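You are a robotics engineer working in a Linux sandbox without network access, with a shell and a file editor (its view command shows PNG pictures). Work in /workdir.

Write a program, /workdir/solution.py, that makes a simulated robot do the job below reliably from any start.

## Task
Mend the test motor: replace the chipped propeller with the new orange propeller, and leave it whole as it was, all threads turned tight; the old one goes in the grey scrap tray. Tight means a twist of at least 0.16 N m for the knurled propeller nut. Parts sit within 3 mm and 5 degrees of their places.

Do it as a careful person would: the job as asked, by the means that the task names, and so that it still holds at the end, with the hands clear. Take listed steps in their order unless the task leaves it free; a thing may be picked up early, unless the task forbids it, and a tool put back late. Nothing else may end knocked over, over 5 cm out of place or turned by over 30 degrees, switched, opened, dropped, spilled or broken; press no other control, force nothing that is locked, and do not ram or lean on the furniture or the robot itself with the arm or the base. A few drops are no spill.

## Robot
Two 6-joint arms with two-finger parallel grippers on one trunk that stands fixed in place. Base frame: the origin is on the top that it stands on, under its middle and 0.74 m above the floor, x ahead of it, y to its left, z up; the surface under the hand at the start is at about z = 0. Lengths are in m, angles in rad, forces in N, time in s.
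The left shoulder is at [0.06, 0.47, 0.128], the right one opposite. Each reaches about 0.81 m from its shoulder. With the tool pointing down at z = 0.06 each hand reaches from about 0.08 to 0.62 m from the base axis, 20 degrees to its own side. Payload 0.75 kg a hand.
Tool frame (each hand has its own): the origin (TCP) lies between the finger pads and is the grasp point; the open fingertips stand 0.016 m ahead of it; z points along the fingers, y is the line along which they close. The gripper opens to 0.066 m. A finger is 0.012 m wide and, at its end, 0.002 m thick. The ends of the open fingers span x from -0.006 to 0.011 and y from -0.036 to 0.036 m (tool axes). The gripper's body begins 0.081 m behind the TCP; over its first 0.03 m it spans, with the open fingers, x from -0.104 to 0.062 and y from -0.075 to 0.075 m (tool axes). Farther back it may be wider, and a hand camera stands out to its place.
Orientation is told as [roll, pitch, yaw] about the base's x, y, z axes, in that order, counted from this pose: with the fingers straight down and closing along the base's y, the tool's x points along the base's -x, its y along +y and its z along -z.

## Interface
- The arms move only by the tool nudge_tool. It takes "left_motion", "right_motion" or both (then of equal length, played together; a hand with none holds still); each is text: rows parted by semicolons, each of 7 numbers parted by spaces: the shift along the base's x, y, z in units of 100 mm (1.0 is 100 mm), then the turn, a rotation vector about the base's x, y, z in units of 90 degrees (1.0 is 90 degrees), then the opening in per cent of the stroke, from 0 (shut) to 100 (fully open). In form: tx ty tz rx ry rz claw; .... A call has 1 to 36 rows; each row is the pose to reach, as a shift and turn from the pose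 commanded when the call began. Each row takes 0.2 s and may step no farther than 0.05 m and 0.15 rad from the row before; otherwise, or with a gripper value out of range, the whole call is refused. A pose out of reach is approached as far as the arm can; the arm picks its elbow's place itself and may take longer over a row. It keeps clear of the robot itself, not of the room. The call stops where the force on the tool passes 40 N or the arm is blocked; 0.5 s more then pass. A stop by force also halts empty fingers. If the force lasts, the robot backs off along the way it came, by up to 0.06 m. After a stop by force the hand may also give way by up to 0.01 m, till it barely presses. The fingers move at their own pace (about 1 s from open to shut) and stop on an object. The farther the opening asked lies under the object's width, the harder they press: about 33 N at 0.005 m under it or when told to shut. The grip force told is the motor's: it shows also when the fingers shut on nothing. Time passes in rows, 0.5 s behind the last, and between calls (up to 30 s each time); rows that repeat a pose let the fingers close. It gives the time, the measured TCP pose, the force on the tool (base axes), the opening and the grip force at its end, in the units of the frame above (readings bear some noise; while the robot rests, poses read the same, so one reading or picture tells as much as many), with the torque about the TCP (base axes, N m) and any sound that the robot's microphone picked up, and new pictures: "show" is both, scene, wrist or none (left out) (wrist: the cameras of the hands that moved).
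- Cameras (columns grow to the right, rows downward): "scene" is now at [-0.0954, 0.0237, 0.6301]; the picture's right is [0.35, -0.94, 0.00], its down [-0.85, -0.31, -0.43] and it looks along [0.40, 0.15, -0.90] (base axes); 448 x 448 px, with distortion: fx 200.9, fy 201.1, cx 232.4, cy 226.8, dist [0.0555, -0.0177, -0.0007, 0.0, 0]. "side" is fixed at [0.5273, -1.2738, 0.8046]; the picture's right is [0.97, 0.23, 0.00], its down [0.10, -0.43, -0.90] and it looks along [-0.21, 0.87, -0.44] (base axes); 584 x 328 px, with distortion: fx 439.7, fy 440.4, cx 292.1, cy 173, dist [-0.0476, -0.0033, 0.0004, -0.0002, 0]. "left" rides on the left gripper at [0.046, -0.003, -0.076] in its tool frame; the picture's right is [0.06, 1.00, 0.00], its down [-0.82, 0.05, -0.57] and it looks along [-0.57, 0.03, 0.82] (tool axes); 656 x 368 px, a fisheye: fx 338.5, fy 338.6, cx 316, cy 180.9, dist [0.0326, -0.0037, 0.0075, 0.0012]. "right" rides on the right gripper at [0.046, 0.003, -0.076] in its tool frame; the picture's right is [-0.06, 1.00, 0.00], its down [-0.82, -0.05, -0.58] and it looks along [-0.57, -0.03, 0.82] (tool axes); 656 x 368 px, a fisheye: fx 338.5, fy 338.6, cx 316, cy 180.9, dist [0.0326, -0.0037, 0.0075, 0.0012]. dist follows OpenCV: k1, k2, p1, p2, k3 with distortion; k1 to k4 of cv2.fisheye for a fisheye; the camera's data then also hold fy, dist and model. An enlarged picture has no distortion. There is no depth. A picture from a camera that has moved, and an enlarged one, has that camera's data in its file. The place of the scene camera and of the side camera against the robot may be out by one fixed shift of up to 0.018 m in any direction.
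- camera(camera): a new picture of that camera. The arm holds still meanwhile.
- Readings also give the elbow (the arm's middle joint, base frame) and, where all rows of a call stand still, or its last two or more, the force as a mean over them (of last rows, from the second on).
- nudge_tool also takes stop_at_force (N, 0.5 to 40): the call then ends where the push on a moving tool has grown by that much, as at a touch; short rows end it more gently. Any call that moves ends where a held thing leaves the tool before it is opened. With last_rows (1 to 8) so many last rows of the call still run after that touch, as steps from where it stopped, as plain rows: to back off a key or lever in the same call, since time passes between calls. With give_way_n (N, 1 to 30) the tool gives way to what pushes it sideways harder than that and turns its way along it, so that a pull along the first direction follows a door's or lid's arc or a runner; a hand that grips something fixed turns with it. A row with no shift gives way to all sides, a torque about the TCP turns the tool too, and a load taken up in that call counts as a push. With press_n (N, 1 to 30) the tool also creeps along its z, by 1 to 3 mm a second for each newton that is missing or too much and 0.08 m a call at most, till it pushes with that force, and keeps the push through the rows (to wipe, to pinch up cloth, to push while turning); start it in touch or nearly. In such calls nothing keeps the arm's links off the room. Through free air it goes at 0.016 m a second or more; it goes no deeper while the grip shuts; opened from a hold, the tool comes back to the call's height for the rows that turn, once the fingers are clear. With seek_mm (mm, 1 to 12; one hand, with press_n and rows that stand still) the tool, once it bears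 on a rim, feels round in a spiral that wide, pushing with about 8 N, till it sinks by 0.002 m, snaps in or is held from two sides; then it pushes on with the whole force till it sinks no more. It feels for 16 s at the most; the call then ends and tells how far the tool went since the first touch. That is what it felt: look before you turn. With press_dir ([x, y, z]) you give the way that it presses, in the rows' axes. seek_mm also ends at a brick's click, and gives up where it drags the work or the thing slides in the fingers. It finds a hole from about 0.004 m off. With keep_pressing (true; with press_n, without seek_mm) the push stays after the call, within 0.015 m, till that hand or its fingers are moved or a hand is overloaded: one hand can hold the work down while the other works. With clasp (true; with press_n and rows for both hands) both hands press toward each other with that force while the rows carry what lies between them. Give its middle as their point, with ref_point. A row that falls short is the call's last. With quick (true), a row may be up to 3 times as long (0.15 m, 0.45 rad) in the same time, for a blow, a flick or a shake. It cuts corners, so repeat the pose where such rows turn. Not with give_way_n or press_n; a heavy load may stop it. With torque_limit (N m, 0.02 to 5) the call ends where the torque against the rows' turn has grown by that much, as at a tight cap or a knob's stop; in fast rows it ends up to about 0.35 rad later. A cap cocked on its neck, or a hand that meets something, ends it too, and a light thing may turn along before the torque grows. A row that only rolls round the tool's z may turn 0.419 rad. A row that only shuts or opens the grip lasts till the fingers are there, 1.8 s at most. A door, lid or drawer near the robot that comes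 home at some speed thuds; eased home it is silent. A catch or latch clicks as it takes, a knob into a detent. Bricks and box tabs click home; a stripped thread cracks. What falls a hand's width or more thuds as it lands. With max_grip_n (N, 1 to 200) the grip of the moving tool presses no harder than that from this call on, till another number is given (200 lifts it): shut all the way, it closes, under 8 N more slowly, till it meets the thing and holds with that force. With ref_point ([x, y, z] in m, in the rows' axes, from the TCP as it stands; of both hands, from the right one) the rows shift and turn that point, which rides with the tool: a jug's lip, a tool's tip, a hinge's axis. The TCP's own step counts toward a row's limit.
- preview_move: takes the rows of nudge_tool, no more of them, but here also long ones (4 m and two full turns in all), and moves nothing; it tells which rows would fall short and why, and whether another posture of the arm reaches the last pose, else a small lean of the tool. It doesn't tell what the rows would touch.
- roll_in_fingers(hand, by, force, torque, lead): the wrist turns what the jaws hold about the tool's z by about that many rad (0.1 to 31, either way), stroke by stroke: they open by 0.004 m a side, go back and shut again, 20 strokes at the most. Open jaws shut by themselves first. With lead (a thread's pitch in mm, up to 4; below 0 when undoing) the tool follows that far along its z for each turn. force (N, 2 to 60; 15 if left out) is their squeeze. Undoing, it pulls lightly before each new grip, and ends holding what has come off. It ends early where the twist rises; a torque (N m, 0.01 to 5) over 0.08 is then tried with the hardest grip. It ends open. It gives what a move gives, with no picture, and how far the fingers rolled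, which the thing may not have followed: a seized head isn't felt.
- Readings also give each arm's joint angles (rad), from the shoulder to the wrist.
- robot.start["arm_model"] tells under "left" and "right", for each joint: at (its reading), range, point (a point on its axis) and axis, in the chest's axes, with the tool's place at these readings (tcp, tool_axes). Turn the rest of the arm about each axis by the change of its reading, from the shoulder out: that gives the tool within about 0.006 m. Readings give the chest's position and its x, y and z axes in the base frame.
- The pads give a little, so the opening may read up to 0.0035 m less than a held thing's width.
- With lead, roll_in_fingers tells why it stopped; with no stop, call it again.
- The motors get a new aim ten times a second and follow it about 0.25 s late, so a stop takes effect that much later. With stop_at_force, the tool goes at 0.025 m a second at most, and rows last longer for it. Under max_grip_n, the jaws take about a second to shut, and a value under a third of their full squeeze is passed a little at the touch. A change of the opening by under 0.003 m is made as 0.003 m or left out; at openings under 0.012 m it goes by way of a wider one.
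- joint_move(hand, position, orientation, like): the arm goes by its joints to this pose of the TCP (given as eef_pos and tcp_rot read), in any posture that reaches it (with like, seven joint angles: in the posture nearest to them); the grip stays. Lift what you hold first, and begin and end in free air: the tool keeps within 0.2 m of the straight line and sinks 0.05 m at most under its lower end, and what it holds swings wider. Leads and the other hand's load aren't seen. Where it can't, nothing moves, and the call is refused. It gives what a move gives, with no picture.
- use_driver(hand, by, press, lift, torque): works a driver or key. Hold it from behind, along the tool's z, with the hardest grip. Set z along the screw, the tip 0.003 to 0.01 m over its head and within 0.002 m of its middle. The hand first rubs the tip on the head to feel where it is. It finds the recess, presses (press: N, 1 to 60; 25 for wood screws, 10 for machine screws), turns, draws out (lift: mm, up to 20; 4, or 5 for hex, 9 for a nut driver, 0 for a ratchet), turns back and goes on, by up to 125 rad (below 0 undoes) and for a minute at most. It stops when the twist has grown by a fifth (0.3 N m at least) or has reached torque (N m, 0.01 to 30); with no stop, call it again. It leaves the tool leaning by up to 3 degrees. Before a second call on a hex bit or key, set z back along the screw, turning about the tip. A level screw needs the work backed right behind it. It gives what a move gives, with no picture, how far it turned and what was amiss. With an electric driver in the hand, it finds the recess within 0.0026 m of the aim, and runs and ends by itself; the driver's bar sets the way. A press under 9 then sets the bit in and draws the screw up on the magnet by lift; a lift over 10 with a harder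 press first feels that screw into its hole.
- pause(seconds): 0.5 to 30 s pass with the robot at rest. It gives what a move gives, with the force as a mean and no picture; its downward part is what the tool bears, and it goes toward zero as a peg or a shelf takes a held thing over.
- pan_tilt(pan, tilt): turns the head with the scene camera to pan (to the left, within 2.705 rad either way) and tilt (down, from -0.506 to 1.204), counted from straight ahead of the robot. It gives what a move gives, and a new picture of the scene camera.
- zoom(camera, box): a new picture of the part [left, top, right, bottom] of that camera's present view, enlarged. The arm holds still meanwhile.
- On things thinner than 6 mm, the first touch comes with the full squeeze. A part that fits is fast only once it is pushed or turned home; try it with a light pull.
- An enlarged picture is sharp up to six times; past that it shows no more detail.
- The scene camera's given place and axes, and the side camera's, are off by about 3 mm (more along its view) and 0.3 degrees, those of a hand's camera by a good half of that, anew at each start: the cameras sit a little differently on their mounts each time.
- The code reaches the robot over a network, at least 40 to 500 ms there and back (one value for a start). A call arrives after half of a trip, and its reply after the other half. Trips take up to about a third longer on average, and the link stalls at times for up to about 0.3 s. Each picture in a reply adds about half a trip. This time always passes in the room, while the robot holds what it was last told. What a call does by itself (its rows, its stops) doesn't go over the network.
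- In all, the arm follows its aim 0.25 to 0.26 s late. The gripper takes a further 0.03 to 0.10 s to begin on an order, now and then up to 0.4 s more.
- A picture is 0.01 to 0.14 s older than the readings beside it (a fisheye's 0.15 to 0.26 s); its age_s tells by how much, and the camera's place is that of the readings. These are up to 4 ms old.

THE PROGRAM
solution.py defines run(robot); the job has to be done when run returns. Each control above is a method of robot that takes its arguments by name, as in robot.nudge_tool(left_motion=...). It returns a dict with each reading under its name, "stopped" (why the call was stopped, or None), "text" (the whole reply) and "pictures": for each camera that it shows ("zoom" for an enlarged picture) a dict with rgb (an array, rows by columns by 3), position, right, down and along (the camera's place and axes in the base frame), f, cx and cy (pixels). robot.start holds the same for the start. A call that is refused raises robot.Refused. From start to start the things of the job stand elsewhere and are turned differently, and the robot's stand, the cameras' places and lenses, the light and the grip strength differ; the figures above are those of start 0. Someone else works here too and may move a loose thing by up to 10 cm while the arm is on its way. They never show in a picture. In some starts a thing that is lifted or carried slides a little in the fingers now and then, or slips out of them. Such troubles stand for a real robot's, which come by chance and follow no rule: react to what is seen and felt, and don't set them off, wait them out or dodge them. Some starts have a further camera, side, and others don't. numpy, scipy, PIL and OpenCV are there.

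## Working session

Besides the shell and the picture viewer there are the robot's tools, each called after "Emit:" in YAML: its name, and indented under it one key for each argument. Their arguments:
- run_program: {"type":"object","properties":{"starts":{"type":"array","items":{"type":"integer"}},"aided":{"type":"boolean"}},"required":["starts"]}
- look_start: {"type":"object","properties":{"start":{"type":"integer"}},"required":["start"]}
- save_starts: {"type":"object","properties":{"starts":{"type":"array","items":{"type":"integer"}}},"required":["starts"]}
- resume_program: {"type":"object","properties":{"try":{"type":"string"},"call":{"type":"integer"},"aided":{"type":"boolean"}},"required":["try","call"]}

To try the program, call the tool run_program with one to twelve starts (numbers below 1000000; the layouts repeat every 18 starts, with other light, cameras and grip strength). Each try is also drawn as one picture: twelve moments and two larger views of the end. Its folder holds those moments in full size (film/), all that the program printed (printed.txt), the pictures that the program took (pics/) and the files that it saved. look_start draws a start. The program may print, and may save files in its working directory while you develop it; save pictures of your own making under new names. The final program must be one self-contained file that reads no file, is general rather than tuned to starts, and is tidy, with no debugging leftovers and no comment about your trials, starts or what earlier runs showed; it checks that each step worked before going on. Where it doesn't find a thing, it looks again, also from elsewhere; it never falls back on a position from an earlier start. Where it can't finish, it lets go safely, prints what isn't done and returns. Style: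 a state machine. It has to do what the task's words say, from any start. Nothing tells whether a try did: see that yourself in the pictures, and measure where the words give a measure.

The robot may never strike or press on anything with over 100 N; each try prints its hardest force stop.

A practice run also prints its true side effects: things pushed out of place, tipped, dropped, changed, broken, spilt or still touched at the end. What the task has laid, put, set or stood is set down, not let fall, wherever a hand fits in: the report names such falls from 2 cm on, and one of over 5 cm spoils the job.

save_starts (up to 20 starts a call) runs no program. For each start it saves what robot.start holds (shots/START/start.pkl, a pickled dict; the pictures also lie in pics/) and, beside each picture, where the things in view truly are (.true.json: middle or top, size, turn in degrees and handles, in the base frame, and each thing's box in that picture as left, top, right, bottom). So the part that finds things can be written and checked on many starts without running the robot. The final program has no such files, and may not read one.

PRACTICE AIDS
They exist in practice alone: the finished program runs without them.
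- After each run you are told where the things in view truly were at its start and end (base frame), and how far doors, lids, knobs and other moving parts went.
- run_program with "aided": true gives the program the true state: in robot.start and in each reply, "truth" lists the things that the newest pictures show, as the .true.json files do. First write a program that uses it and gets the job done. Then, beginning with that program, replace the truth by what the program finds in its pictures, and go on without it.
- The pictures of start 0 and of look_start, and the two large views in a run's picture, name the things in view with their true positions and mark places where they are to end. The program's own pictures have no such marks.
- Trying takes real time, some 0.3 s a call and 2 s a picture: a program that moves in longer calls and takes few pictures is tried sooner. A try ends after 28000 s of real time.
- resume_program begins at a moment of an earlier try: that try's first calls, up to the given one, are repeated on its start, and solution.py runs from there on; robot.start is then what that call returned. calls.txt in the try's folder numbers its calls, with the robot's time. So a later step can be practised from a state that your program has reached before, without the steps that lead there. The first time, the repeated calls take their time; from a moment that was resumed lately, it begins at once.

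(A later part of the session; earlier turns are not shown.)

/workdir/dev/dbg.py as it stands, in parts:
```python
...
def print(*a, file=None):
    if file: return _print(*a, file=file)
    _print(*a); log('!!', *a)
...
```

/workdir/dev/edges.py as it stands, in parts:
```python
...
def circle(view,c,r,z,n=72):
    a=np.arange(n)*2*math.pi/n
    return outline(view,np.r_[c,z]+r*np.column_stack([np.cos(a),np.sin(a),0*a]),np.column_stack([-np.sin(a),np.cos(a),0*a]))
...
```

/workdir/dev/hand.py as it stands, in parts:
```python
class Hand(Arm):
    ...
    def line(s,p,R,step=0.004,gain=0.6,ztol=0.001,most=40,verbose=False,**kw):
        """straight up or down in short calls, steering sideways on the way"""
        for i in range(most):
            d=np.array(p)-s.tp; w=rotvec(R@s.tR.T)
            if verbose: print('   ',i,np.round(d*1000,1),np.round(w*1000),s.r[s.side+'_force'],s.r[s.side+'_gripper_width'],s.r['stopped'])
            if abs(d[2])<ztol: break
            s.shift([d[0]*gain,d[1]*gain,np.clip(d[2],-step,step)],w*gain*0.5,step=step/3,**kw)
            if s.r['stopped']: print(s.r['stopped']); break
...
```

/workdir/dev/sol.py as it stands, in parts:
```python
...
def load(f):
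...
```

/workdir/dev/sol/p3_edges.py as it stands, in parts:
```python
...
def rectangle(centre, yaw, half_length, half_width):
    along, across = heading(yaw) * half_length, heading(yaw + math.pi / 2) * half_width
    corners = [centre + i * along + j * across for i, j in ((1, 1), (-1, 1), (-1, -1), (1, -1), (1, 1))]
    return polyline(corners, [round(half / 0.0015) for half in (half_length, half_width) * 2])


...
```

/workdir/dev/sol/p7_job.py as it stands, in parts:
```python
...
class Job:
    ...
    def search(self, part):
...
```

```bash
cd /workdir/dev; cat > t_cast.py <<'P'
import glob, os, re, pickle, numpy as np, cv2
def chroma(rgb):
    a=np.log(cv2.GaussianBlur(rgb.astype(np.float32),(0,0),1.2)+2)
    return a[...,1]-a[...,0], a[...,2]-a[...,1], np.exp(a[...,1])
def mat(rgb):
    u,v,g=chroma(rgb)
    ok=(g>45)&(g<230)
    s=(u-v)[ok]   # green excess
    uu,vv=u[ok],v[ok]
    k=u[ok]>np.quantile(uu,0.9)-0.12
    return np.median(uu[k]),np.median(vv[k]),k.sum()/u.size
seen={}
for d in sorted(glob.glob('/workdir/runs/*_start*')):
    s=int(d.split('start')[-1].split('_')[0]) if re.search(r'start\d+$',d) else None
    if s is None: continue
    L=sorted(glob.glob(d+'/pics/*_left.png')); Z=sorted(glob.glob(d+'/pics/*_zoom.png'))
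    if len(L)>3 and len(Z)>0 and int(os.path.basename(d)[:3])>=30 and os.path.exists(d+'/pics/000_scene.png') and int(os.path.basename(Z[0])[:3])<10: seen[s]=(d,L[0],L[1],Z[0])
print(len(seen))
out=[]
for s,(d,l0,l1,z) in seen.items():
    r=[s]
    for f in (l1,z):
        r+=mat(cv2.imread(f)[...,::-1])
    a=cv2.imread(l1)[...,::-1].astype(float)
    f=np.median(np.vstack([a[300:360,0:40].reshape(-1,3),a[250:330,500:560].reshape(-1,3)]),0)+2
    r+=[np.log(f[1]/f[0]),np.log(f[2]/f[1])]
    out.append(r)
out=np.array(out); pickle.dump((seen,out),open('/tmp/cast.pkl','wb'))
np.set_printoptions(precision=2,suppress=True,linewidth=150)
print('q: left u v share, scene u v share, finger u v')
for q in (0,0.01,0.05,0.25,0.5,0.75,0.95,0.99,1): print(q,np.quantile(out[:,1:],q,axis=0))
print(out[np.argsort(out[:,1])[:8]]); print(out[np.argsort(out[:,1])[-4:]]); print(out[np.argsort(out[:,4])[:5]])
img=np.full((500,1000,3),255,np.uint8)
for o,(i,j) in ((0,(1,2)),(500,(4,5))):
    cv2.line(img,(o+int(np.log(1.17)*500),0),(o+int(np.log(1.17)*500),500),(0,0,255)); cv2.line(img,(o,100),(o+500,100),(0,0,255)); cv2.rectangle(img,(o,0),(o+499,499),0)
    for r in out: cv2.circle(img,(o+int(r[i]*500),int(100-r[j]*500)),3,(0,0,0),-1)
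cv2.imwrite('/tmp/a.png',img)
P
python3 t_cast.py
```

```text
199
q: left u v share, scene u v share, finger u v
0 [ 0.02 -0.34  0.16  0.31 -0.3   0.19 -0.57 -0.69]
0.01 [ 0.24 -0.3   0.16  0.32 -0.28  0.2  -0.29 -0.51]
0.05 [ 0.34 -0.27  0.16  0.34 -0.26  0.2  -0.18 -0.38]
0.25 [ 0.38 -0.23  0.2   0.38 -0.22  0.21 -0.12 -0.26]
0.5 [ 0.39 -0.2   0.22  0.4  -0.2   0.23 -0.09 -0.21]
0.75 [ 0.42 -0.17  0.24  0.43 -0.17  0.25 -0.06 -0.15]
0.95 [ 0.47 -0.14  0.27  0.47 -0.13  0.27  0.   -0.08]
0.99 [ 0.49 -0.1   0.28  0.5  -0.1   0.29  0.06  0.  ]
1 [ 0.52 -0.06  0.29  0.52 -0.06  0.29  0.08  0.07]
[[919.     0.02  -0.34   0.2    0.4   -0.15   0.21  -0.57  -0.51]
 [102.     0.22  -0.3    0.19   0.44  -0.18   0.23  -0.31  -0.37]
 [506.     0.24  -0.31   0.27   0.38  -0.24   0.29  -0.29  -0.69]
 [720.     0.26  -0.28   0.25   0.39  -0.2    0.25  -0.26  -0.44]
 [500.     0.3   -0.27   0.23   0.33  -0.25   0.21  -0.2   -0.32]
 [911.     0.31  -0.25   0.2    0.31  -0.26   0.25  -0.15  -0.22]
 [811.     0.32  -0.24   0.19   0.35  -0.22   0.21  -0.17  -0.28]
 [917.     0.33  -0.23   0.2    0.43  -0.16   0.24  -0.2   -0.38]]
[[150.     0.49  -0.12   0.23   0.52  -0.1    0.21  -0.06  -0.25]
 [129.     0.49  -0.15   0.16   0.44  -0.18   0.25   0.03  -0.08]
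 [607.     0.51  -0.1    0.17   0.44  -0.12   0.21  -0.04  -0.2 ]
 [306.     0.52  -0.16   0.25   0.41  -0.22   0.25   0.04  -0.25]]
[[911.     0.31  -0.25   0.2    0.31  -0.26   0.25  -0.15  -0.22]
 [157.     0.38  -0.18   0.18   0.32  -0.19   0.21  -0.13  -0.2 ]
 [126.     0.38  -0.24   0.24   0.32  -0.28   0.24  -0.16  -0.37]
 [737.     0.36  -0.25   0.2    0.32  -0.28   0.24  -0.04  -0.23]
 [500.     0.3   -0.27   0.23   0.33  -0.25   0.21  -0.2   -0.32]]
```

View /tmp/a.png

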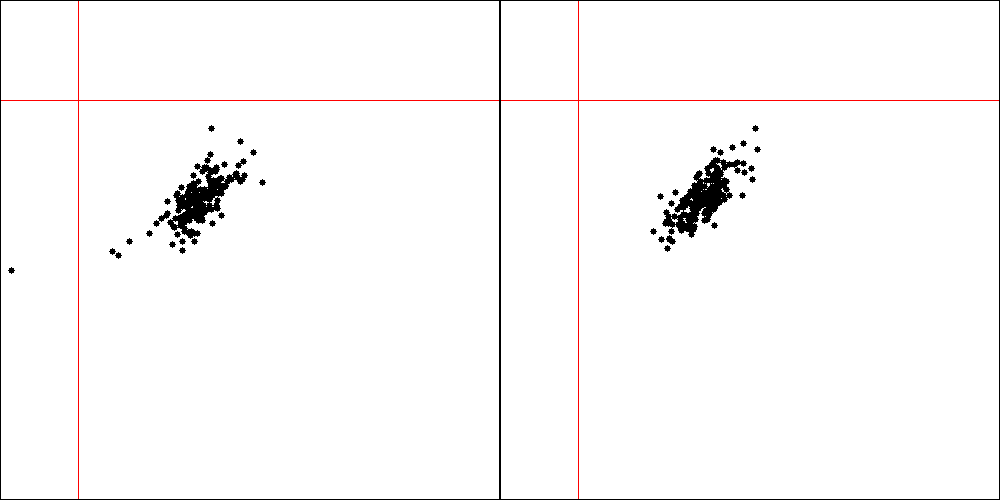

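```bash
cd /workdir/dev; cat > t_cast2.py <<'P'
import glob, os, re, pickle, numpy as np, cv2
seen,out=pickle.load(open('/tmp/cast.pkl','rb'))
def chroma(rgb):
    a=np.log(cv2.GaussianBlur(rgb.astype(np.float32),(0,0),1.2)+2)
    return a[...,1]-a[...,0], a[...,2]-a[...,1], np.exp(a[...,1])
def mat(rgb):
    u,v,g=chroma(rgb)
    ok=(g>45)&(g<230)
    uu,vv=u[ok],v[ok]
    k=u[ok]>np.quantile(uu,0.9)-0.12
    return np.median(uu[k]),np.median(vv[k]),k.sum()/u.size
ims=[]
for s in (919,102,506,720,306,906):
    d=seen[s][0]; L=sorted(glob.glob(d+'/pics/*_left.png'))
    print(s,' '.join('%.2f/%.2f'%mat(cv2.imread(f)[...,::-1])[:2] for f in L[:2]+L[2::max(1,len(L)//12)]))
    ims.append(np.hstack([cv2.resize(cv2.imread(f),(328,184)) for f in (L[0],L[1],L[-1],d+'/pics/000_right.png')]))
cv2.imwrite('/tmp/a.png',np.vstack(ims))
P
python3 t_cast2.py; grep -n "rgb\|tint\|\.tone" ../solution.py | sed -n 1,60p
```

```text
919 0.02/-0.34 0.02/-0.34 0.02/-0.34 0.02/-0.34 0.02/-0.34 0.02/-0.34 0.02/-0.34 0.02/-0.34 0.02/-0.34 0.02/-0.34 0.02/-0.34
102 0.23/-0.29 0.22/-0.30 0.23/-0.30 0.22/-0.29 0.23/-0.29 0.22/-0.29 0.22/-0.30 0.23/-0.29 0.21/-0.30 0.22/-0.30 0.23/-0.30 0.23/-0.30 0.23/-0.30 0.23/-0.30 0.22/-0.30 0.23/-0.30 0.23/-0.30
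506 0.23/-0.31 0.24/-0.31 0.23/-0.31 0.23/-0.31 0.24/-0.31 0.24/-0.31 0.23/-0.31 0.24/-0.31 0.24/-0.32 0.23/-0.31 0.23/-0.31 0.24/-0.31 0.23/-0.31 0.24/-0.31 0.24/-0.30 0.24/-0.31
720 0.26/-0.28 0.26/-0.28 0.25/-0.28 0.26/-0.29 0.26/-0.29 0.25/-0.31 0.26/-0.29 0.25/-0.28 0.25/-0.28 0.25/-0.28 0.26/-0.30 0.26/-0.29 0.26/-0.29 0.26/-0.28
306 0.52/-0.16 0.52/-0.16 0.52/-0.16 0.52/-0.17 0.53/-0.16 0.53/-0.16 0.52/-0.16 0.52/-0.18 0.52/-0.17 0.53/-0.17 0.53/-0.16 0.52/-0.16 0.53/-0.17 0.53/-0.17 0.53/-0.17 0.52/-0.16
906 0.38/-0.27 0.38/-0.27 0.38/-0.27 0.37/-0.27 0.38/-0.27 0.38/-0.27 0.38/-0.27 0.37/-0.28 0.37/-0.29 0.38/-0.28 0.39/-0.27 0.38/-0.27 0.38/-0.28 0.38/-0.27 0.38/-0.28 0.38/-0.27
98:        self.rgb = np.asarray(picture["rgb"])
99:        self.size = np.array(self.rgb.shape[1::-1])
107:        self.tone = 50 * np.log(self.rgb.astype(np.float32) + 12)
180:def is_green(rgb):
181:    r, g, b = cv2.split(cv2.GaussianBlur(rgb.astype(np.float32), (0, 0), 1.2) + 2)
192:    mask = cv2.erode(is_green(view.rgb).astype(np.uint8), np.ones((5, 5), np.uint8)).astype(np.float32)
193:    grey = view.rgb.astype(np.float32).sum(2) + 10
309:    image, x, share = cv2.GaussianBlur(view.tone, (0, 0), 0.8), np.zeros(len(prior)), 0.0
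350:    image = cv2.GaussianBlur(plan.draw(view.tone), (0, 0), 1.3)
381:def orangeness(rgb):
382:    r, g, b = cv2.split(cv2.GaussianBlur(rgb.astype(np.float32), (0, 0), 0.7) + 4)
386:def redness(rgb):
387:    r, g, b = cv2.split(cv2.GaussianBlur(rgb.astype(np.float32), (0, 0), 0.7) + 4)
391:def greyness(rgb):
392:    r, g, b = cv2.split(cv2.GaussianBlur(rgb.astype(np.float32), (0, 0), 1.0) + 4)
396:def tint_round(view, bore, radius):
398:    r, g, b = np.median(sample(view.rgb, view.project(circles(bore, [radius])[0])[None])[0], 0) + 4.0
402:def is_black(rgb):
403:    return (cv2.GaussianBlur(rgb, (0, 0), 1.0).max(2) < 85) & ~is_green(rgb)
430:    field, grey, found = edge_field(view, plan), plan.draw(greyness(view.rgb)), []
461:    red = sample(redness(view.rgb), view.project(knobs)).mean(1)
478:    orange, yaws = orangeness(view.rgb), np.radians(np.arange(0, 180, 1.0))
483:    evidence = orange - (1 - orange) * ~is_black(view.rgb)
490:    orange, score = plan.draw(orangeness(view.rgb)) * plan.seen, -1
597:    tones = sample(cv2.GaussianBlur(view.tone, (0, 0), 0.8), view.project(middle + spokes))
621:    score += 0.5 * mean_over(plan.draw(greyness(view.rgb)), plan.cell, 0.8 * (rim - middle))
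1003:        green = (plan.draw(is_green(view.rgb).astype(np.float32)) > 0.5) & plan.seen
1038:ORANGE = 0.005, (0, 0), (0.85, 9)        # the radius at which a tint is read, its least and its most
1079:    tint: tuple
1121:        return score * self.tint_fit(view, top)
1123:    def tint_fit(self, view, point):
1124:        if not self.tint:
1126:        radius, least, most = self.tint
1127:        tint = tint_round(view, point, radius)
1128:        return 1.0 if np.all((least < tint) & (tint < most)) else 0.65
1136:            fit *= self.tint_fit(view, place + middle_height(self.shape, tilt) * UP)
1948:                score *= 1.0 if seen.tilt else part.tint_fit(view, seen.place + part.height * UP)
```

View /tmp/a.png

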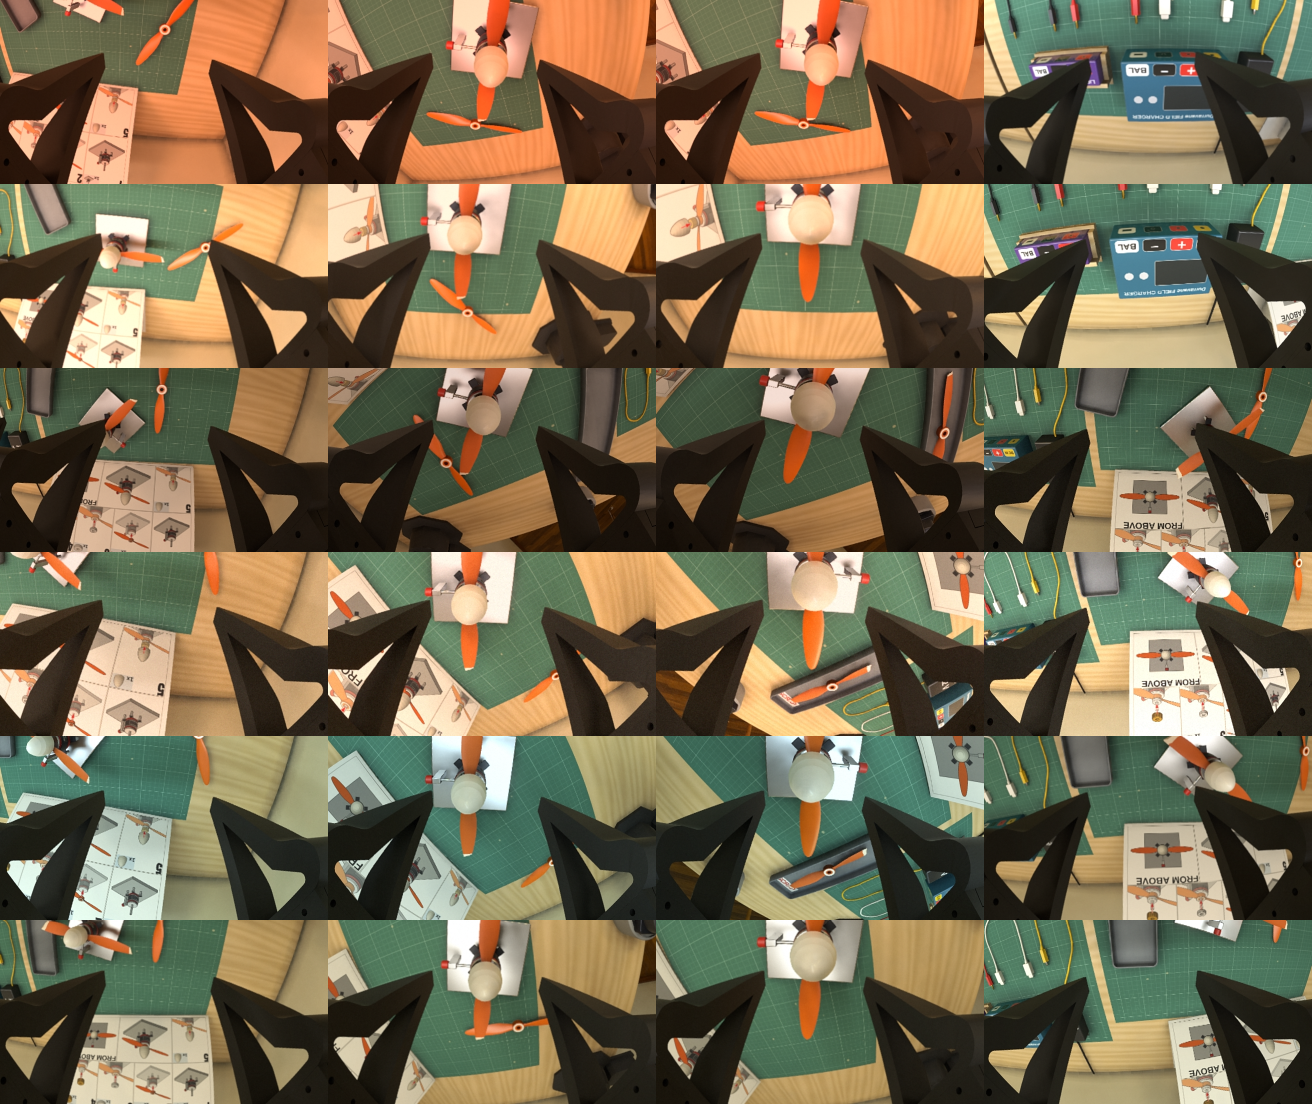

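```bash
cd /workdir; sed -n 1022,1622p solution.py
```

```text
TRAVEL_HEIGHT, HOVER_HEIGHT = 0.185, 0.15
SHORT = 0.03                             # from this far short of a part, the fingers do not hide it
STROKE_END = 2.85
TURNING_HEIGHT = 0.115                   # of the TCP while it turns the seated nut, the fingertips clear of the blades
TURNING_STRETCH = 0.594                  # a longer reach for it, so that the hand leans less
NUT_RUN = 0.008                          # how far the nut rises till it is off the thread
THREAD_PITCH = 0.00125
TIGHT, TIGHT_AIM = 0.17, 0.19            # N m
BLADES_TRUE = math.radians(3)
MOST_SKEW = 0.45                         # of the fingers against square to the blades
FULL_GRIP = 200
LEANS = (0.0, -0.2, 0.2, -0.4, 0.4, -0.6, 0.6)
TIP_BACK, TIP_FORTH = -0.66, 0.87        # how far the hand can pitch with its fingertips on the table
WALL_BEYOND_MAT = 0.205                  # the room's side wall stands no nearer to the mat's left edge
PATIENCE = 10                            # how often one step is begun at the most

ORANGE = 0.005, (0, 0), (0.85, 9)        # the radius at which a tint is read, its least and its most
BRASS = 0.007, (0.55, 0), (9, 0.62)
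STEEL = 0.007, (0.72, 0.62), (1.15, 9)
PLATE_BOX = PLATE_HALF, PLATE_HALF, 0, PLATE_TOP
MOTOR_BOXES = [(0.021, 0.021, 0, 0.078), (0.014, 0.014, 0, SHAFT_TIP)]
FEET_BOX, LOCK_BOX = (0.033, 0.006, 0, 0.029), (0.023, 0.007, 0, 0.064)
BLADES_BOX, UNDER_BLADES = (0.116, 0.013, 0.076, 0.09), (0.095, 0.038, -1, 1)
TRUNK_BOX = 0.07, 0.07, 0, 0.7


@cache
def hand_points(width):
    """Points on and between the fingers, open for a part that wide, and on the gripper's body; in tool axes."""
    backs, sides = np.arange(0, 0.1, 0.01), (-1, 0, 1)
    fingers = [[i * (0.005 + 0.2 * back), j * (width / 2 + 0.011 + k * min(0.002 + 0.5 * back, 0.042)), -back]
               for back in backs for i in sides for j in (-1, 1) for k in (0, 0.5, 1)]
    between = [[0, y, -back] for back in backs[:2] for y in np.linspace(-1, 1, 21) * (width / 2 + 0.009)]
    way_out = [[i * width / 2, 0, -back] for back in backs[4:] for i in sides]
    body = [[x, y, z] for x in np.linspace(-0.104, 0.07, 9) for y in np.linspace(-0.075, 0.075, 8)
            for z in (-0.08, -0.11)]
    wrist = [[0.045 * i, 0.045 * j, -HAND_LENGTH - 0.02] for i in sides for j in sides]
    return PINCH + np.array(fingers + between + way_out), np.array(body + wrist)


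def standing_off(place, axes):
    """The tool's place from which its fingers point at a place on the table."""
    return place + axes[:, 2] * (HOVER_HEIGHT - place[2]) / axes[2, 2]


def pinching(underside, axes):
    """The tool's place at which the fingertips hold a part, their corners just clear of what it lies on."""
    return underside + max(0.0027, 0.001 + 0.006 * abs(axes[2, 0])) * UP - axes @ PINCH


@dataclass(eq=False)
class Part:
    name: str
    height: float
    width: float
    seat: float              # height of its underside on the motor
    rings: tuple             # radii of the edges on its top
    tint: tuple
    squeeze: float           # the grip's force while it is carried
    place: np.ndarray = None  # on the floor under its middle, while it lies about
    yaw: float = 0.0
    tilt: float = 0.0        # of its axis toward its yaw, where it leans or stands on its rim
    balked: tuple = ()       # yaws from which it could not be seen or reached
    upside_down: bool = False

    @property
    def has_blades(self):
        return "propeller" in self.name

    @property
    def is_ring(self):
        return bool(self.rings) and not self.has_blades

    @property
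    def shape(self):
        return self.rings[0], self.width / 2 - 0.0003, self.height

    @property
    def tallness(self):
        return 2 * middle_height(self.shape, self.tilt) if self.tilt else self.height

    @property
    def grip_widths(self):
        """Between which openings the fingers hold it."""
        return (self.height - 0.004, self.width + 0.004) if self.tilt else (self.width - 0.004, self.width + 0.002)

    @property
    def box(self):
        return 0.116 if self.has_blades else self.width / 2, self.width / 2, 0, self.tallness

    def find(self, view, guess, span, slack=0.0, cell=0.00025):
        """The middle of its top near a guess, and how well it fits."""
        if not self.rings:
            return find_spinner(view, guess, span, slack)
        return find_ring(view, self.rings, guess, span, slack, cell)

    def recognise(self, view, guess, span, slack):
        """How well it fits near a guess, in shape and colour."""
        top, score = self.find(view, guess, span, slack)
        return score * self.tint_fit(view, top)

    def tint_fit(self, view, point):
        if not self.tint:
            return 1.0
        radius, least, most = self.tint
        tint = tint_round(view, point, radius)
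        return 1.0 if np.all((least < tint) & (tint < most)) else 0.65

    def lie(self, view, guess, span, slack=0.0, cell=0.00025, enough=0.72):
        """The part as it seems to lie near a place on the floor, and how well that fits."""
        top, score = self.find(view, guess + self.height * UP, span, slack, cell)
        seen = replace(self, place=top - self.height * UP, tilt=0.0)
        if score < enough and self.is_ring:
            place, yaw, tilt, fit = find_tipped(view, self.shape, guess, span, slack, cell)
            fit *= self.tint_fit(view, place + middle_height(self.shape, tilt) * UP)
            if fit > score and tilt > 0.3:
                seen, score = replace(self, place=place, yaw=yaw, tilt=tilt), 1.1 * fit
        is_hub = self.is_ring and blade_direction(view, seen.place + self.height / 2 * UP)[1] > 0.7
        return seen, 0.0 if is_hub else score


class State(Enum):
    SURVEY = auto()
    UNSCREW = auto()
    TAKE_OFF = auto()
    SET_ASIDE = auto()
    SCRAP = auto()
    PICK_UP = auto()
    LAY_FLAT = auto()
    TURN_OVER = auto()
    PUT_ON = auto()
    SCREW_ON = auto()
    SNAP_ON = auto()
    SEARCH = auto()
    INSPECT = auto()
    DONE = auto()


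class Job:
    """The state machine.  Each state's method notes what it achieved; the next state follows from that."""

    def __init__(self, robot):
        self.robot, self.arm = robot, Arm(robot, "left")
        self.eyes = Eyes(robot, self.arm)
        self.old = Part("chipped propeller", 0.012, 0.025, 0.077, (0.0074, 0.0111), ORANGE, 20)
        self.new = Part("new propeller", 0.012, 0.025, 0.077, (0.0074, 0.0111), ORANGE, 20)
        self.washer = Part("washer", 0.008, 0.023, 0.089, (0.0043, 0.0105), STEEL, 20)
        self.nut = Part("nut", 0.014, 0.026, 0.097, (0.0043, 0.012), BRASS, FULL_GRIP)
        self.spinner = Part("spinner", 0.048, 0.039, 0.091, (), (), 15)
        self.on_motor = [self.old, self.washer, self.nut, self.spinner]
        self.wanted = [self.new, self.washer, self.nut, self.spinner]
        self.nut_state, self.nut_rise, self.turns_undone = "tight", 0.0, 0.0
        self.stand = self.home = self.blade_yaw = self.lock_sides = self.stance = self.plan = self.tray = None
        self.held = self.hold = self.hold_pitch = self.hold_skew = self.lost = None
        self.surveyed = self.scrapped = self.snapped = self.inspected = False
        self.awkward = self.crooked = self.dropped = self.tip_missed = False
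        self.visits = Counter()
        self.troubles = Trouble, robot.Refused, ValueError, cv2.error

    # ---- the machine

    def next_step(self):
        if not self.surveyed:
            return State.SURVEY, None
        if self.lost:
            return State.SEARCH, self.lost
        hemmed = [part for part in self.lying_about(self.held)
                  if self.under_blades(part.place, self.blade_yaw) or self.on_plate(part.place)]
        stripping = hemmed or self.crooked or any(part is self.old or part.upside_down for part in self.on_motor)
        if self.held is self.old:
            return State.SCRAP, self.old
        if self.held and self.held.tilt:
            return State.LAY_FLAT, self.held
        if self.held and self.held.upside_down:
            return State.TURN_OVER, self.held
        if self.held:
            due = not stripping and not self.awkward and self.held is self.wanted[len(self.on_motor)]
            return (State.PUT_ON if due else State.SET_ASIDE), self.held
        if stripping and self.on_motor:
            top = self.on_motor[-1]
            return (State.UNSCREW if top is self.nut and self.nut_state != "free" else State.TAKE_OFF), top
        if hemmed:
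            return State.PICK_UP, hemmed[0]
        if not self.scrapped:
            return State.PICK_UP, self.old
        if self.nut in self.on_motor and self.nut_state != "tight":
            return State.SCREW_ON, self.nut
        if self.on_motor != self.wanted:
            return State.PICK_UP, self.wanted[len(self.on_motor)]
        if not self.snapped:
            return State.SNAP_ON, self.spinner
        return (State.DONE if self.inspected else State.INSPECT), None

    def work(self):
        while True:
            state, part = self.next_step()
            if state is State.DONE:
                print("The motor is mended.")
                return
            self.visits[state, part] += 1
            if self.visits[state, part] > PATIENCE:
                return self.give_up()
            try:
                getattr(self, state.name.lower())(part)
            except self.troubles as trouble:
                print(f"{state.name}{f' ({part.name})' if part else ''}: {trouble}")
                self.recover()

    def recover(self):
        """Get clear after a trouble, and note whether what was held is still there."""
        arm = self.arm
        for _ in range(2):
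            try:
                arm.come_to_rest()
                if self.held and not self.holds(self.held):
                    self.lost, self.held, self.dropped = self.held, None, True
                    self.lost.place, self.lost.tilt = at(arm.place + arm.axes @ self.hold, 0), 0.0
                    arm.least_width = -1.0
                if not self.held and arm.opening == 0:
                    if arm.width < 0.003:
                        self.rise()
                    arm.grip(max(arm.width + 0.012, 0.04))
                self.rise()
                return
            except self.troubles as trouble:
                print(f"While getting clear: {trouble}")

    def give_up(self):
        try:
            if self.held:
                self.set_aside(self.held)
            self.rest()
        except self.troubles as trouble:
            print(f"While getting clear: {trouble}")
        undone = [f"the {part.name} is not on the motor" for part in self.wanted if part not in self.on_motor]
        undone += ["the chipped propeller is not in the tray"] * (not self.scrapped)
        undone += ["the propeller is not straight"] * self.crooked
        undone += ["the nut is not tight"] * (self.nut_state != "tight")
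        undone += ["the spinner has not snapped home"] * (not self.snapped)
        print("Not done: " + "; ".join(undone or ["the last check failed"]) + ".")

    # ---- getting about

    def rise(self, height=TRAVEL_HEIGHT):
        arm = self.arm
        if arm.place[2] < height - 0.01:
            place = at(arm.place, height)
            arm.go(place, arm.reaching(place, yaw_of(arm.axes), pitch_of(arm.axes)), pace=0.015)

    def travel(self, place, yaw, pitch=0.0, about=None):
        """Up, across and down to a pose."""
        arm = self.arm
        self.rise()
        over = at(place, max(place[2], TRAVEL_HEIGHT))
        arm.go(over, arm.reaching(over, yaw, pitch, about))
        if place[2] < TRAVEL_HEIGHT:
            arm.go(place, arm.reaching(place, yaw, pitch, about))

    def hover(self, part, yaw, pitch, short=0.0):
        """Stand off from a part that lies about, the fingers pointing at it or somewhat short of it."""
        arm, place = self.arm, standing_off(part.place, tool_axes(yaw, pitch)) - short * heading(yaw)
        if apart(arm.place, place) < 0.06 and abs(nearest(yaw_of(arm.axes) - yaw)) < 0.25 and arm.place[2] > 0.13:
            return arm.go(place, arm.reaching(place, yaw, pitch))
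        self.travel(place, yaw, pitch)

    def back_away(self):
        """Draw the hand back along its fingers, and up."""
        arm = self.arm
        place = arm.place - 0.1 * arm.axes[:, 2]
        if arm.can_take(place, arm.axes):
            arm.go(place, arm.axes, pace=0.015)
        self.rise()

    def rest(self):
        self.travel(REST + at(self.arm.place_error, 0), 0.0)

    def mat_in_view(self, place, yaw):
        """The share of free mat in what the hand's camera would show from over a place."""
        ahead, aside = np.meshgrid(np.linspace(-0.02, 0.2, 12), np.linspace(-0.14, 0.14, 15))
        points = at(place, 0) + ahead[..., None] * heading(yaw) + aside[..., None] * heading(yaw + math.pi / 2)
        cells = (points[..., 1::-1] - [self.plan.y[0, 0], self.plan.x[0, 0]]) / self.plan.cell
        return float(np.mean(sample(self.plan.room, cells) > 0))

    def lying_about(self, but):
        return [part for part in (self.old, *self.wanted) if part.place is not None and part is not but]

    def obstacles(self, part):
        """The place, yaw and size of boxes round all that is in the way to a part."""
        middle, along = at(self.tray[0], 0), self.tray[1]
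        rims = [(middle + TRAY_HALVES[k % 2] * heading(along + k * math.pi / 2), along + k * math.pi / 2,
                 (0.002, TRAY_HALVES[1 - k % 2], 0, TRAY_RIM)) for k in range(4)]
        boxes = MOTOR_BOXES + [PLATE_BOX] * (not self.on_plate(part.place))
        motor = [(self.stand, self.blade_yaw, box) for box in boxes]
        motor += [(self.stand, self.blade_yaw + turn, FEET_BOX) for turn in (-math.pi / 4, math.pi / 4)]
        motor += [(self.stand + 0.04 * heading(side), side, LOCK_BOX) for side in self.lock_sides]
        motor += [(self.stand, propeller.yaw, BLADES_BOX) for propeller in self.on_motor[:1]]
        loose = [(other.place, other.yaw, other.box) for other in self.lying_about(part)]
        return rims + motor + loose + [(self.eyes.head_shift, 0.0, TRUNK_BOX)]

    def hindrance(self, part, axes):
        """How much the way to a part is hindered: for the arm, for its camera's sight, and by the leaning leaflet."""
        place, off, obstacles = pinching(part.place, axes), standing_off(part.place, axes), self.obstacles(part)
        fingers, body = (np.vstack([place + (points - back * UP) @ axes.T for back in (0, 0.025, 0.05, 0.08, 0.17)])
                         for points in hand_points(part.width))
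        hand = np.vstack([fingers, body])
        stops = place, off, off - SHORT * heading(yaw_of(axes))
        left = max(hand[:, 1].max(), *(self.arm.elbow_side(at(stop, TRAVEL_HEIGHT), axes) for stop in stops))
        wall = self.eyes.mat[1, 1] + WALL_BEYOND_MAT
        gap = min(wall - left, body[:, 2].min(), *(box_gap(hand, *box) for box in obstacles))
        tips = [part.place + side * (part.width / 2 + 0.011) * axes[:, 1] for side in (-1, 1)]
< truncated lines 311-322 >
...DED < arm.stretch(off, axes) < STRETCH + 0.05
                and arm.can_take(pinching(place, axes), axes))

    def approach(self, part, skew, pitch, leans=(0.0,)):
        """The yaw and pitch at a part on the table: within reach, the hand clear of everything, the mat in view."""
        ways = []
        for yaw in part.yaw + skew + np.linspace(0, 2 * math.pi, 2 if part.has_blades else 32, endpoint=False):
            appeal = self.mat_in_view(part.place, yaw) - sum(2 * math.cos(yaw - balked) ** 2 for balked in part.balked)
            appeal -= min(abs(math.sin(2 * (yaw - part.yaw))), 0.5) + abs(math.sin(yaw - part.yaw)) if part.tilt else 0
            for lean in leans:
                cost = self.hindrance(part, tool_axes(yaw, pitch + lean)) + 0.5 * (lean != 0) + abs(lean)
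                ways.append((cost - appeal, yaw, pitch + lean))
        for cost, yaw, pitch in sorted(ways):
            if cost < math.inf and self.reaches(part.place, tool_axes(yaw, pitch)):
                return yaw, pitch
        raise Trouble("the hand cannot get at that place")

    def way_to(self, part):
        """The yaw and pitch at which to pick a part up, if possible as it is to be held over the motor."""
        skew = nearest(self.stance[0] - self.blade_yaw, 0, math.pi) * part.has_blades
        return self.approach(part, skew, self.stance[1], LEANS)

    def crowding(self, part):
        """The loose part that keeps the hand from getting at this one, if there is any."""
        def gap(other):
            return box_gap(part.place[None], other.place, other.yaw, other.box)

        near = [other for other in self.lying_about(part) if gap(other) < 0.06 and not self.in_tray(other.place)]
        if near:
            try:
                self.way_to(part)
            except Trouble:
                return min(near, key=gap)
        return None

    def choose_stance(self):
        """The yaw and pitch at which parts go on and off the motor: across the blades, in reach, the mat in view."""
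        arm, high, stances = self.arm, at(self.stand, 0.15), []
        for skew in np.linspace(-MOST_SKEW, MOST_SKEW, 19):
            for yaw in (self.blade_yaw + skew, self.blade_yaw + skew + math.pi):
                pitches = [p for p in np.arange(0, -0.5, -0.01) if arm.stretch(high, tool_axes(yaw, p)) < STRETCH]
                if pitches and abs(arm.roll_for(high, yaw)) < STROKE_END:
                    stances.append((self.mat_in_view(high, yaw) + 3 * pitches[0] - 0.5 * abs(skew), yaw, pitches[0]))
        if not stances:
            raise Trouble("the motor is out of reach")
        self.stance = max(stances)[1:]

    def free_spot(self, part):
        """A place on the mat, and a yaw, at which a part can be set down and picked up again."""
        plan, room = self.plan, self.plan.room
        for other in self.lying_about(part):
            for along in np.linspace(-0.11, 0.11, 9) if other.has_blades else [0]:
                room = np.minimum(room, plan.distance(other.place + along * heading(other.yaw)) - 0.02)
        from_stand, from_shoulder = plan.distance(self.stand), plan.distance(self.arm.shoulder + self.arm.place_error)
        shortfalls = (0.055 - room, 0.16 - from_stand, 0.28 - from_shoulder, from_shoulder - 0.5,
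                      plan.x - self.eyes.mat[1, 0] + 0.07)
        merit = -sum(np.maximum(each, 0) for each in shortfalls) - 0.03 * from_stand + 0.03 * np.minimum(room, 0.08)
        reach = np.linspace(0, 0.11 * part.has_blades, 12)
        spots = [(*plan.best(merit - mean_over(room < 0.02, plan.cell, blade_points(yaw, reach))), yaw)
                 for yaw in np.arange(0, math.pi, 0.4)]
        return max(spots, key=lambda spot: spot[1])[::2]

    def tipping_spot(self, part):
        """A place on the mat, and a yaw, at which the hand has room to tip a part over."""
        def turns(yaw):
            return tool_axes(yaw, TIP_FORTH), tool_axes(yaw + math.pi, TIP_BACK), tool_axes(yaw)

        plan, ways, part.place = self.plan, [], None
        free = (plan.room > 0.02) & (plan.distance(self.arm.shoulder) > 0.22)
        for x, y, room in np.dstack([plan.x, plan.y, plan.room])[::9, ::9][free[::9, ::9]]:
            laid = replace(part, place=at([x, y], 0))
            for yaw in np.arange(0, 2 * math.pi, math.pi / 8):
                cost = 0.0
                for axes in turns(yaw):
                    cost += 2 * self.hindrance(laid, axes) if cost < math.inf else 0
                ways.append((cost - self.mat_in_view(laid.place, yaw) - 20 * min(room, 0.05), x, y, yaw))
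        for cost, *place, yaw in sorted(ways):
            if cost < math.inf and all(self.reaches(at(place, 0), axes) for axes in turns(yaw)):
                return at(place, 0), yaw
        raise Trouble("there is no room to turn it over")

    # ---- seeing the work

    def see_shaft(self, span=0.008):
        """Bring the shaft's place up to date, from its tip or from the spinner; gives the picture.

        If that fails, the stand is sought anew; if it fails again, something hides the tip and the stand's place holds.
        """
        if self.spinner in self.on_motor:
            view = self.eyes.look()
            top, score = self.spinner.find(view, self.top_on_motor(self.spinner), span)
            found = score > 0.55
        else:
            view = self.eyes.close_up(at(self.stand, SHAFT_TIP - 0.004))
            top, score = find_ring(view, [TIP_RADIUS], at(self.stand, SHAFT_TIP), span, cell=0.00015)
            found = score > (0.6 if apart(top, self.stand) < 0.0025 else 0.78)
        if found:
            self.stand, self.tip_missed = at(top, 0), False
        elif not self.tip_missed:
            self.surveyed, self.tip_missed = False, True
            raise Trouble("the motor does not show where it was")
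        return view

    def see_blades(self, view):
        """Note how the propeller on the motor is turned, and whether a new one lies as the stand has it."""
        place, yaw, share = find_plate(view, self.stand, 0.002, self.blade_yaw)
        if share > 0.3 and apart(place, self.stand) < 0.003:
            self.blade_yaw = yaw
        blades, orange = blade_direction(view, at(self.stand, BLADE_HEIGHT))
        self.on_motor[0].yaw = blades = blades if orange > 0.3 else self.blade_yaw
        self.crooked = self.new in self.on_motor and abs(nearest(blades - self.blade_yaw, 0, math.pi)) > BLADES_TRUE
        if self.crooked:
            print("The new propeller is not straight, so it has to come off again.")

    def on_plate(self, place):
        return box_gap(at(place, 0.001)[None], self.stand, self.blade_yaw, PLATE_BOX) < 0

    def under_blades(self, place, yaw):
        return box_gap(at(place, 0)[None], self.stand, yaw, UNDER_BLADES) < 0

    def in_tray(self, place):
        return self.tray is not None and box_gap(at(place, 0)[None], *self.tray, (*TRAY_HALVES, -1, 1)) < 0

    def on_floor(self, place):
        """A place brought down onto the table, the stand's plate or the tray's floor."""
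        return at(place, PLATE_TOP if self.on_plate(place) else TRAY_FLOOR * self.in_tray(place))

    def sight(self, part):
        """Hover over a part that lies about and note how it lies; gives the way to it, if it shows."""
        self.open_for(part)
        yaw, pitch = self.way_to(part)
        self.hover(part, yaw, pitch, SHORT)
        view = self.eyes.look()
        seen, score = part.lie(view, part.place, 0.025, cell=0.0004)
        if part.is_ring and 0.35 < score < 0.8:
            seen, score = part.lie(self.eyes.close_up(seen.place + part.height * UP, 0.035), seen.place, 0.008)
        if score < 0.72:
            part.balked += (yaw,) * (self.lost is part)
            return None
        middle = view.along_ray(seen.place + seen.tallness / 2 * UP, self.on_floor(seen.place)[2] + seen.tallness / 2)
        part.place, part.tilt = middle - seen.tallness / 2 * UP, seen.tilt
        part.yaw = blade_direction(view, middle)[0] if part.has_blades else seen.yaw
        way = self.way_to(part)
        self.hover(part, *way)
        return way

    def mount(self, part):
        """Look whether a part lies on the shaft, on top of the others; if so, note it."""
        if part is self.nut:
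            self.nut_state, self.nut_rise = "free", NUT_RUN
        self.open_for(part)
        self.over_motor(0.165, *self.stance)
        view = self.eyes.look()
        close = self.eyes.close_up(self.top_on_motor(part))
        fit, *fit_without = (each.recognise(close if each.rings else view, self.top_on_motor(each), 0.006, 0.002)
                             for each in [part] + self.on_motor[-1:])
        mounted = fit >= max(fit_without, default=0.6)
        if mounted:
            self.on_motor.append(part)
            part.place, part.tilt, self.lost = None, 0.0, None
        if self.on_motor:
            self.see_blades(view)
        return mounted

    def holds(self, part):
        return part.grip_widths[0] < self.arm.width < part.grip_widths[1]

    def check_hold(self):
        """Note how the held part sits in the fingers; gives whether it sits well."""
        arm, part, view = self.arm, self.held, self.eyes.look()
        if not self.holds(part):
            raise Trouble("it is no longer in the fingers")
        guess = arm.place + arm.axes @ self.hold
        close = self.eyes.close_up(guess) if part.rings else view
        top, score = part.find(close, guess, 0.008, 0.004)
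        if score < 0.45:
            return False
        if part.has_blades:
            self.hold_skew = nearest(yaw_of(arm.axes) - blade_direction(view, top - 0.006 * UP)[0], 0, math.pi)
        self.hold = arm.axes.T @ (top - arm.place)
        return not part.rings or abs(ring_tilt(close, part.rings, top, -arm.axes[:, 1])[1]) < 0.075

    def tool_for(self, underside, axes):
        """Where the tool is when the middle of the held part's underside is at a place."""
        return underside + UP * self.held.height - axes @ self.hold

    def top_on_motor(self, part):
        return at(self.stand, part.seat + part.height + self.nut_rise * (part is self.nut))

    # ---- handling

    def open_for(self, part):
        if self.arm.width < part.width + 0.018:
            self.arm.grip(part.width + 0.022)

    def grasp(self, part, top, axes, yaw):
        """Come down round a part from just over it and close the fingers."""
        arm = self.arm
        place = pinching(top - UP * part.height, axes)
        arm.settle(at(place, arm.place[2]), axes, within=0.0012, height=0.004)
        if not arm.slide(place + 0.002 * UP, axes, step=0.008):
            if arm.place[2] - place[2] > 0.005 * bool(part.tilt):
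                part.balked += (yaw_of(axes),)
                raise Trouble("the fingers met something")
            place = at(place, arm.place[2] + 0.001)
        arm.settle(place, axes, within=0.0008)
        arm.grip(0, part.squeeze)
        if not self.holds(part):
            raise Trouble(f"the fingers closed to {arm.width * 1000:.0f} mm")
        self.held, self.hold, self.hold_pitch = part, arm.axes.T @ (top - arm.place) * [1, 0, 1], pitch_of(arm.axes)
        self.hold_skew, part.place, part.balked = nearest(yaw_of(arm.axes) - yaw, 0, math.pi), None, ()
        self.awkward, arm.least_width = abs(self.hold_pitch - self.stance[1]) > 0.1, part.grip_widths[0]

    def grasp_tipped(self, part, middle, axes):
        """Take a ring that leans or stands on its rim, and note the pitch at which it would be level."""
        self.grasp(part, middle + 0.007 * axes[:, 2] + part.height * UP, axes, part.yaw)
        level = self.hold_pitch + math.copysign(part.tilt, math.cos(yaw_of(axes) - part.yaw))
        self.hold_pitch = float(np.clip(nearest(level, (TIP_BACK + TIP_FORTH) / 2, math.pi), TIP_BACK, TIP_FORTH))

    def release(self, spread=0.016):
        if not self.holds(self.held):
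            raise Trouble("it is no longer in the fingers")
        part, self.held = self.held, None
        self.arm.grip(part.width + spread)

    def lift(self, part, yaw, pitch):
        """Take up a part over which the hand hovers, after a close look at it."""
        axes = tool_axes(yaw, pitch)
        self.arm.go(part.place + UP * (part.tallness + 0.014) - axes @ PINCH, axes, pace=0.015)
        view = self.eyes.look()
        close = self.eyes.close_up(part.place + part.height * UP) if part.rings else view
        seen, score = part.lie(close, part.place, 0.008, 0.0 if self.eyes.fixed else 0.004, enough=0.65)
        if score < 0.65:
            self.lost = part
            self.back_away()
            raise Trouble("it is not where it was")
        part.yaw, part.tilt, top = seen.yaw, seen.tilt, seen.place + part.height * UP
        if part.tilt:
            self.grasp_tipped(part, seen.place + part.tallness / 2 * UP, axes)
        else:
            if part.is_ring and self.visits[State.TURN_OVER, part] < 4:
                part.upside_down = countersink(close, top, part.rings[0]) > 9
            self.grasp(part, top, axes, part.yaw)
        self.back_away()

    def lay_down(self, part):
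        """Set the held part down at the place meant for it; if that fails, the place counts as taken."""
        arm, spot = self.arm, part.place
        try:
            yaw, pitch = self.approach(part, self.hold_skew * part.has_blades, self.hold_pitch)
            axes = tool_axes(yaw, pitch)
            self.travel(self.tool_for(at(spot, 0.075), axes), yaw, pitch)
            self.eyes.look()
            arm.go(self.tool_for(at(spot, 0.025), axes), axes, pace=0.015)
            self.check_hold()
            arm.slide(self.tool_for(at(spot, 0.006), axes), axes, step=0.008)
            arm.slide(self.tool_for(at(spot, 0.0005), axes), axes)
            if arm.place[2] > self.tool_for(at(spot, 0.0065), axes)[2]:
                raise Trouble("something is in the way")
        except Trouble:
            self.plan.room = np.minimum(self.plan.room, self.plan.distance(spot) + 0.015)
            raise
        part.place = at(arm.place + arm.axes @ self.hold, 0)
        self.release()
        self.rise()

    def swing(self, tips, yaw, pitch):
        """Bring the fingertips to a place and pitch the hand about them."""
        start = pitch_of(self.arm.axes)
        for between in np.linspace(start, pitch, 1 + round(abs(pitch - start) / 0.12)):
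            axes = tool_axes(yaw, between)
            self.arm.go(tips - axes @ PINCH, axes, pace=0.015)

    def tip_down(self, part, spot, yaw, pitch):
        """Pitch the hand, lower the ring that it holds till it touches the mat, and ease the fingers off it."""
        axes, radius = tool_axes(yaw, pitch), part.width / 2
        self.swing(at(spot, radius + 0.012), yaw, pitch)
        self.arm.slide(at(spot, radius - 0.007) - axes @ PINCH, axes, step=0.002)
        self.release(0.012)
        part.place, part.tilt = spot, 0.0
```

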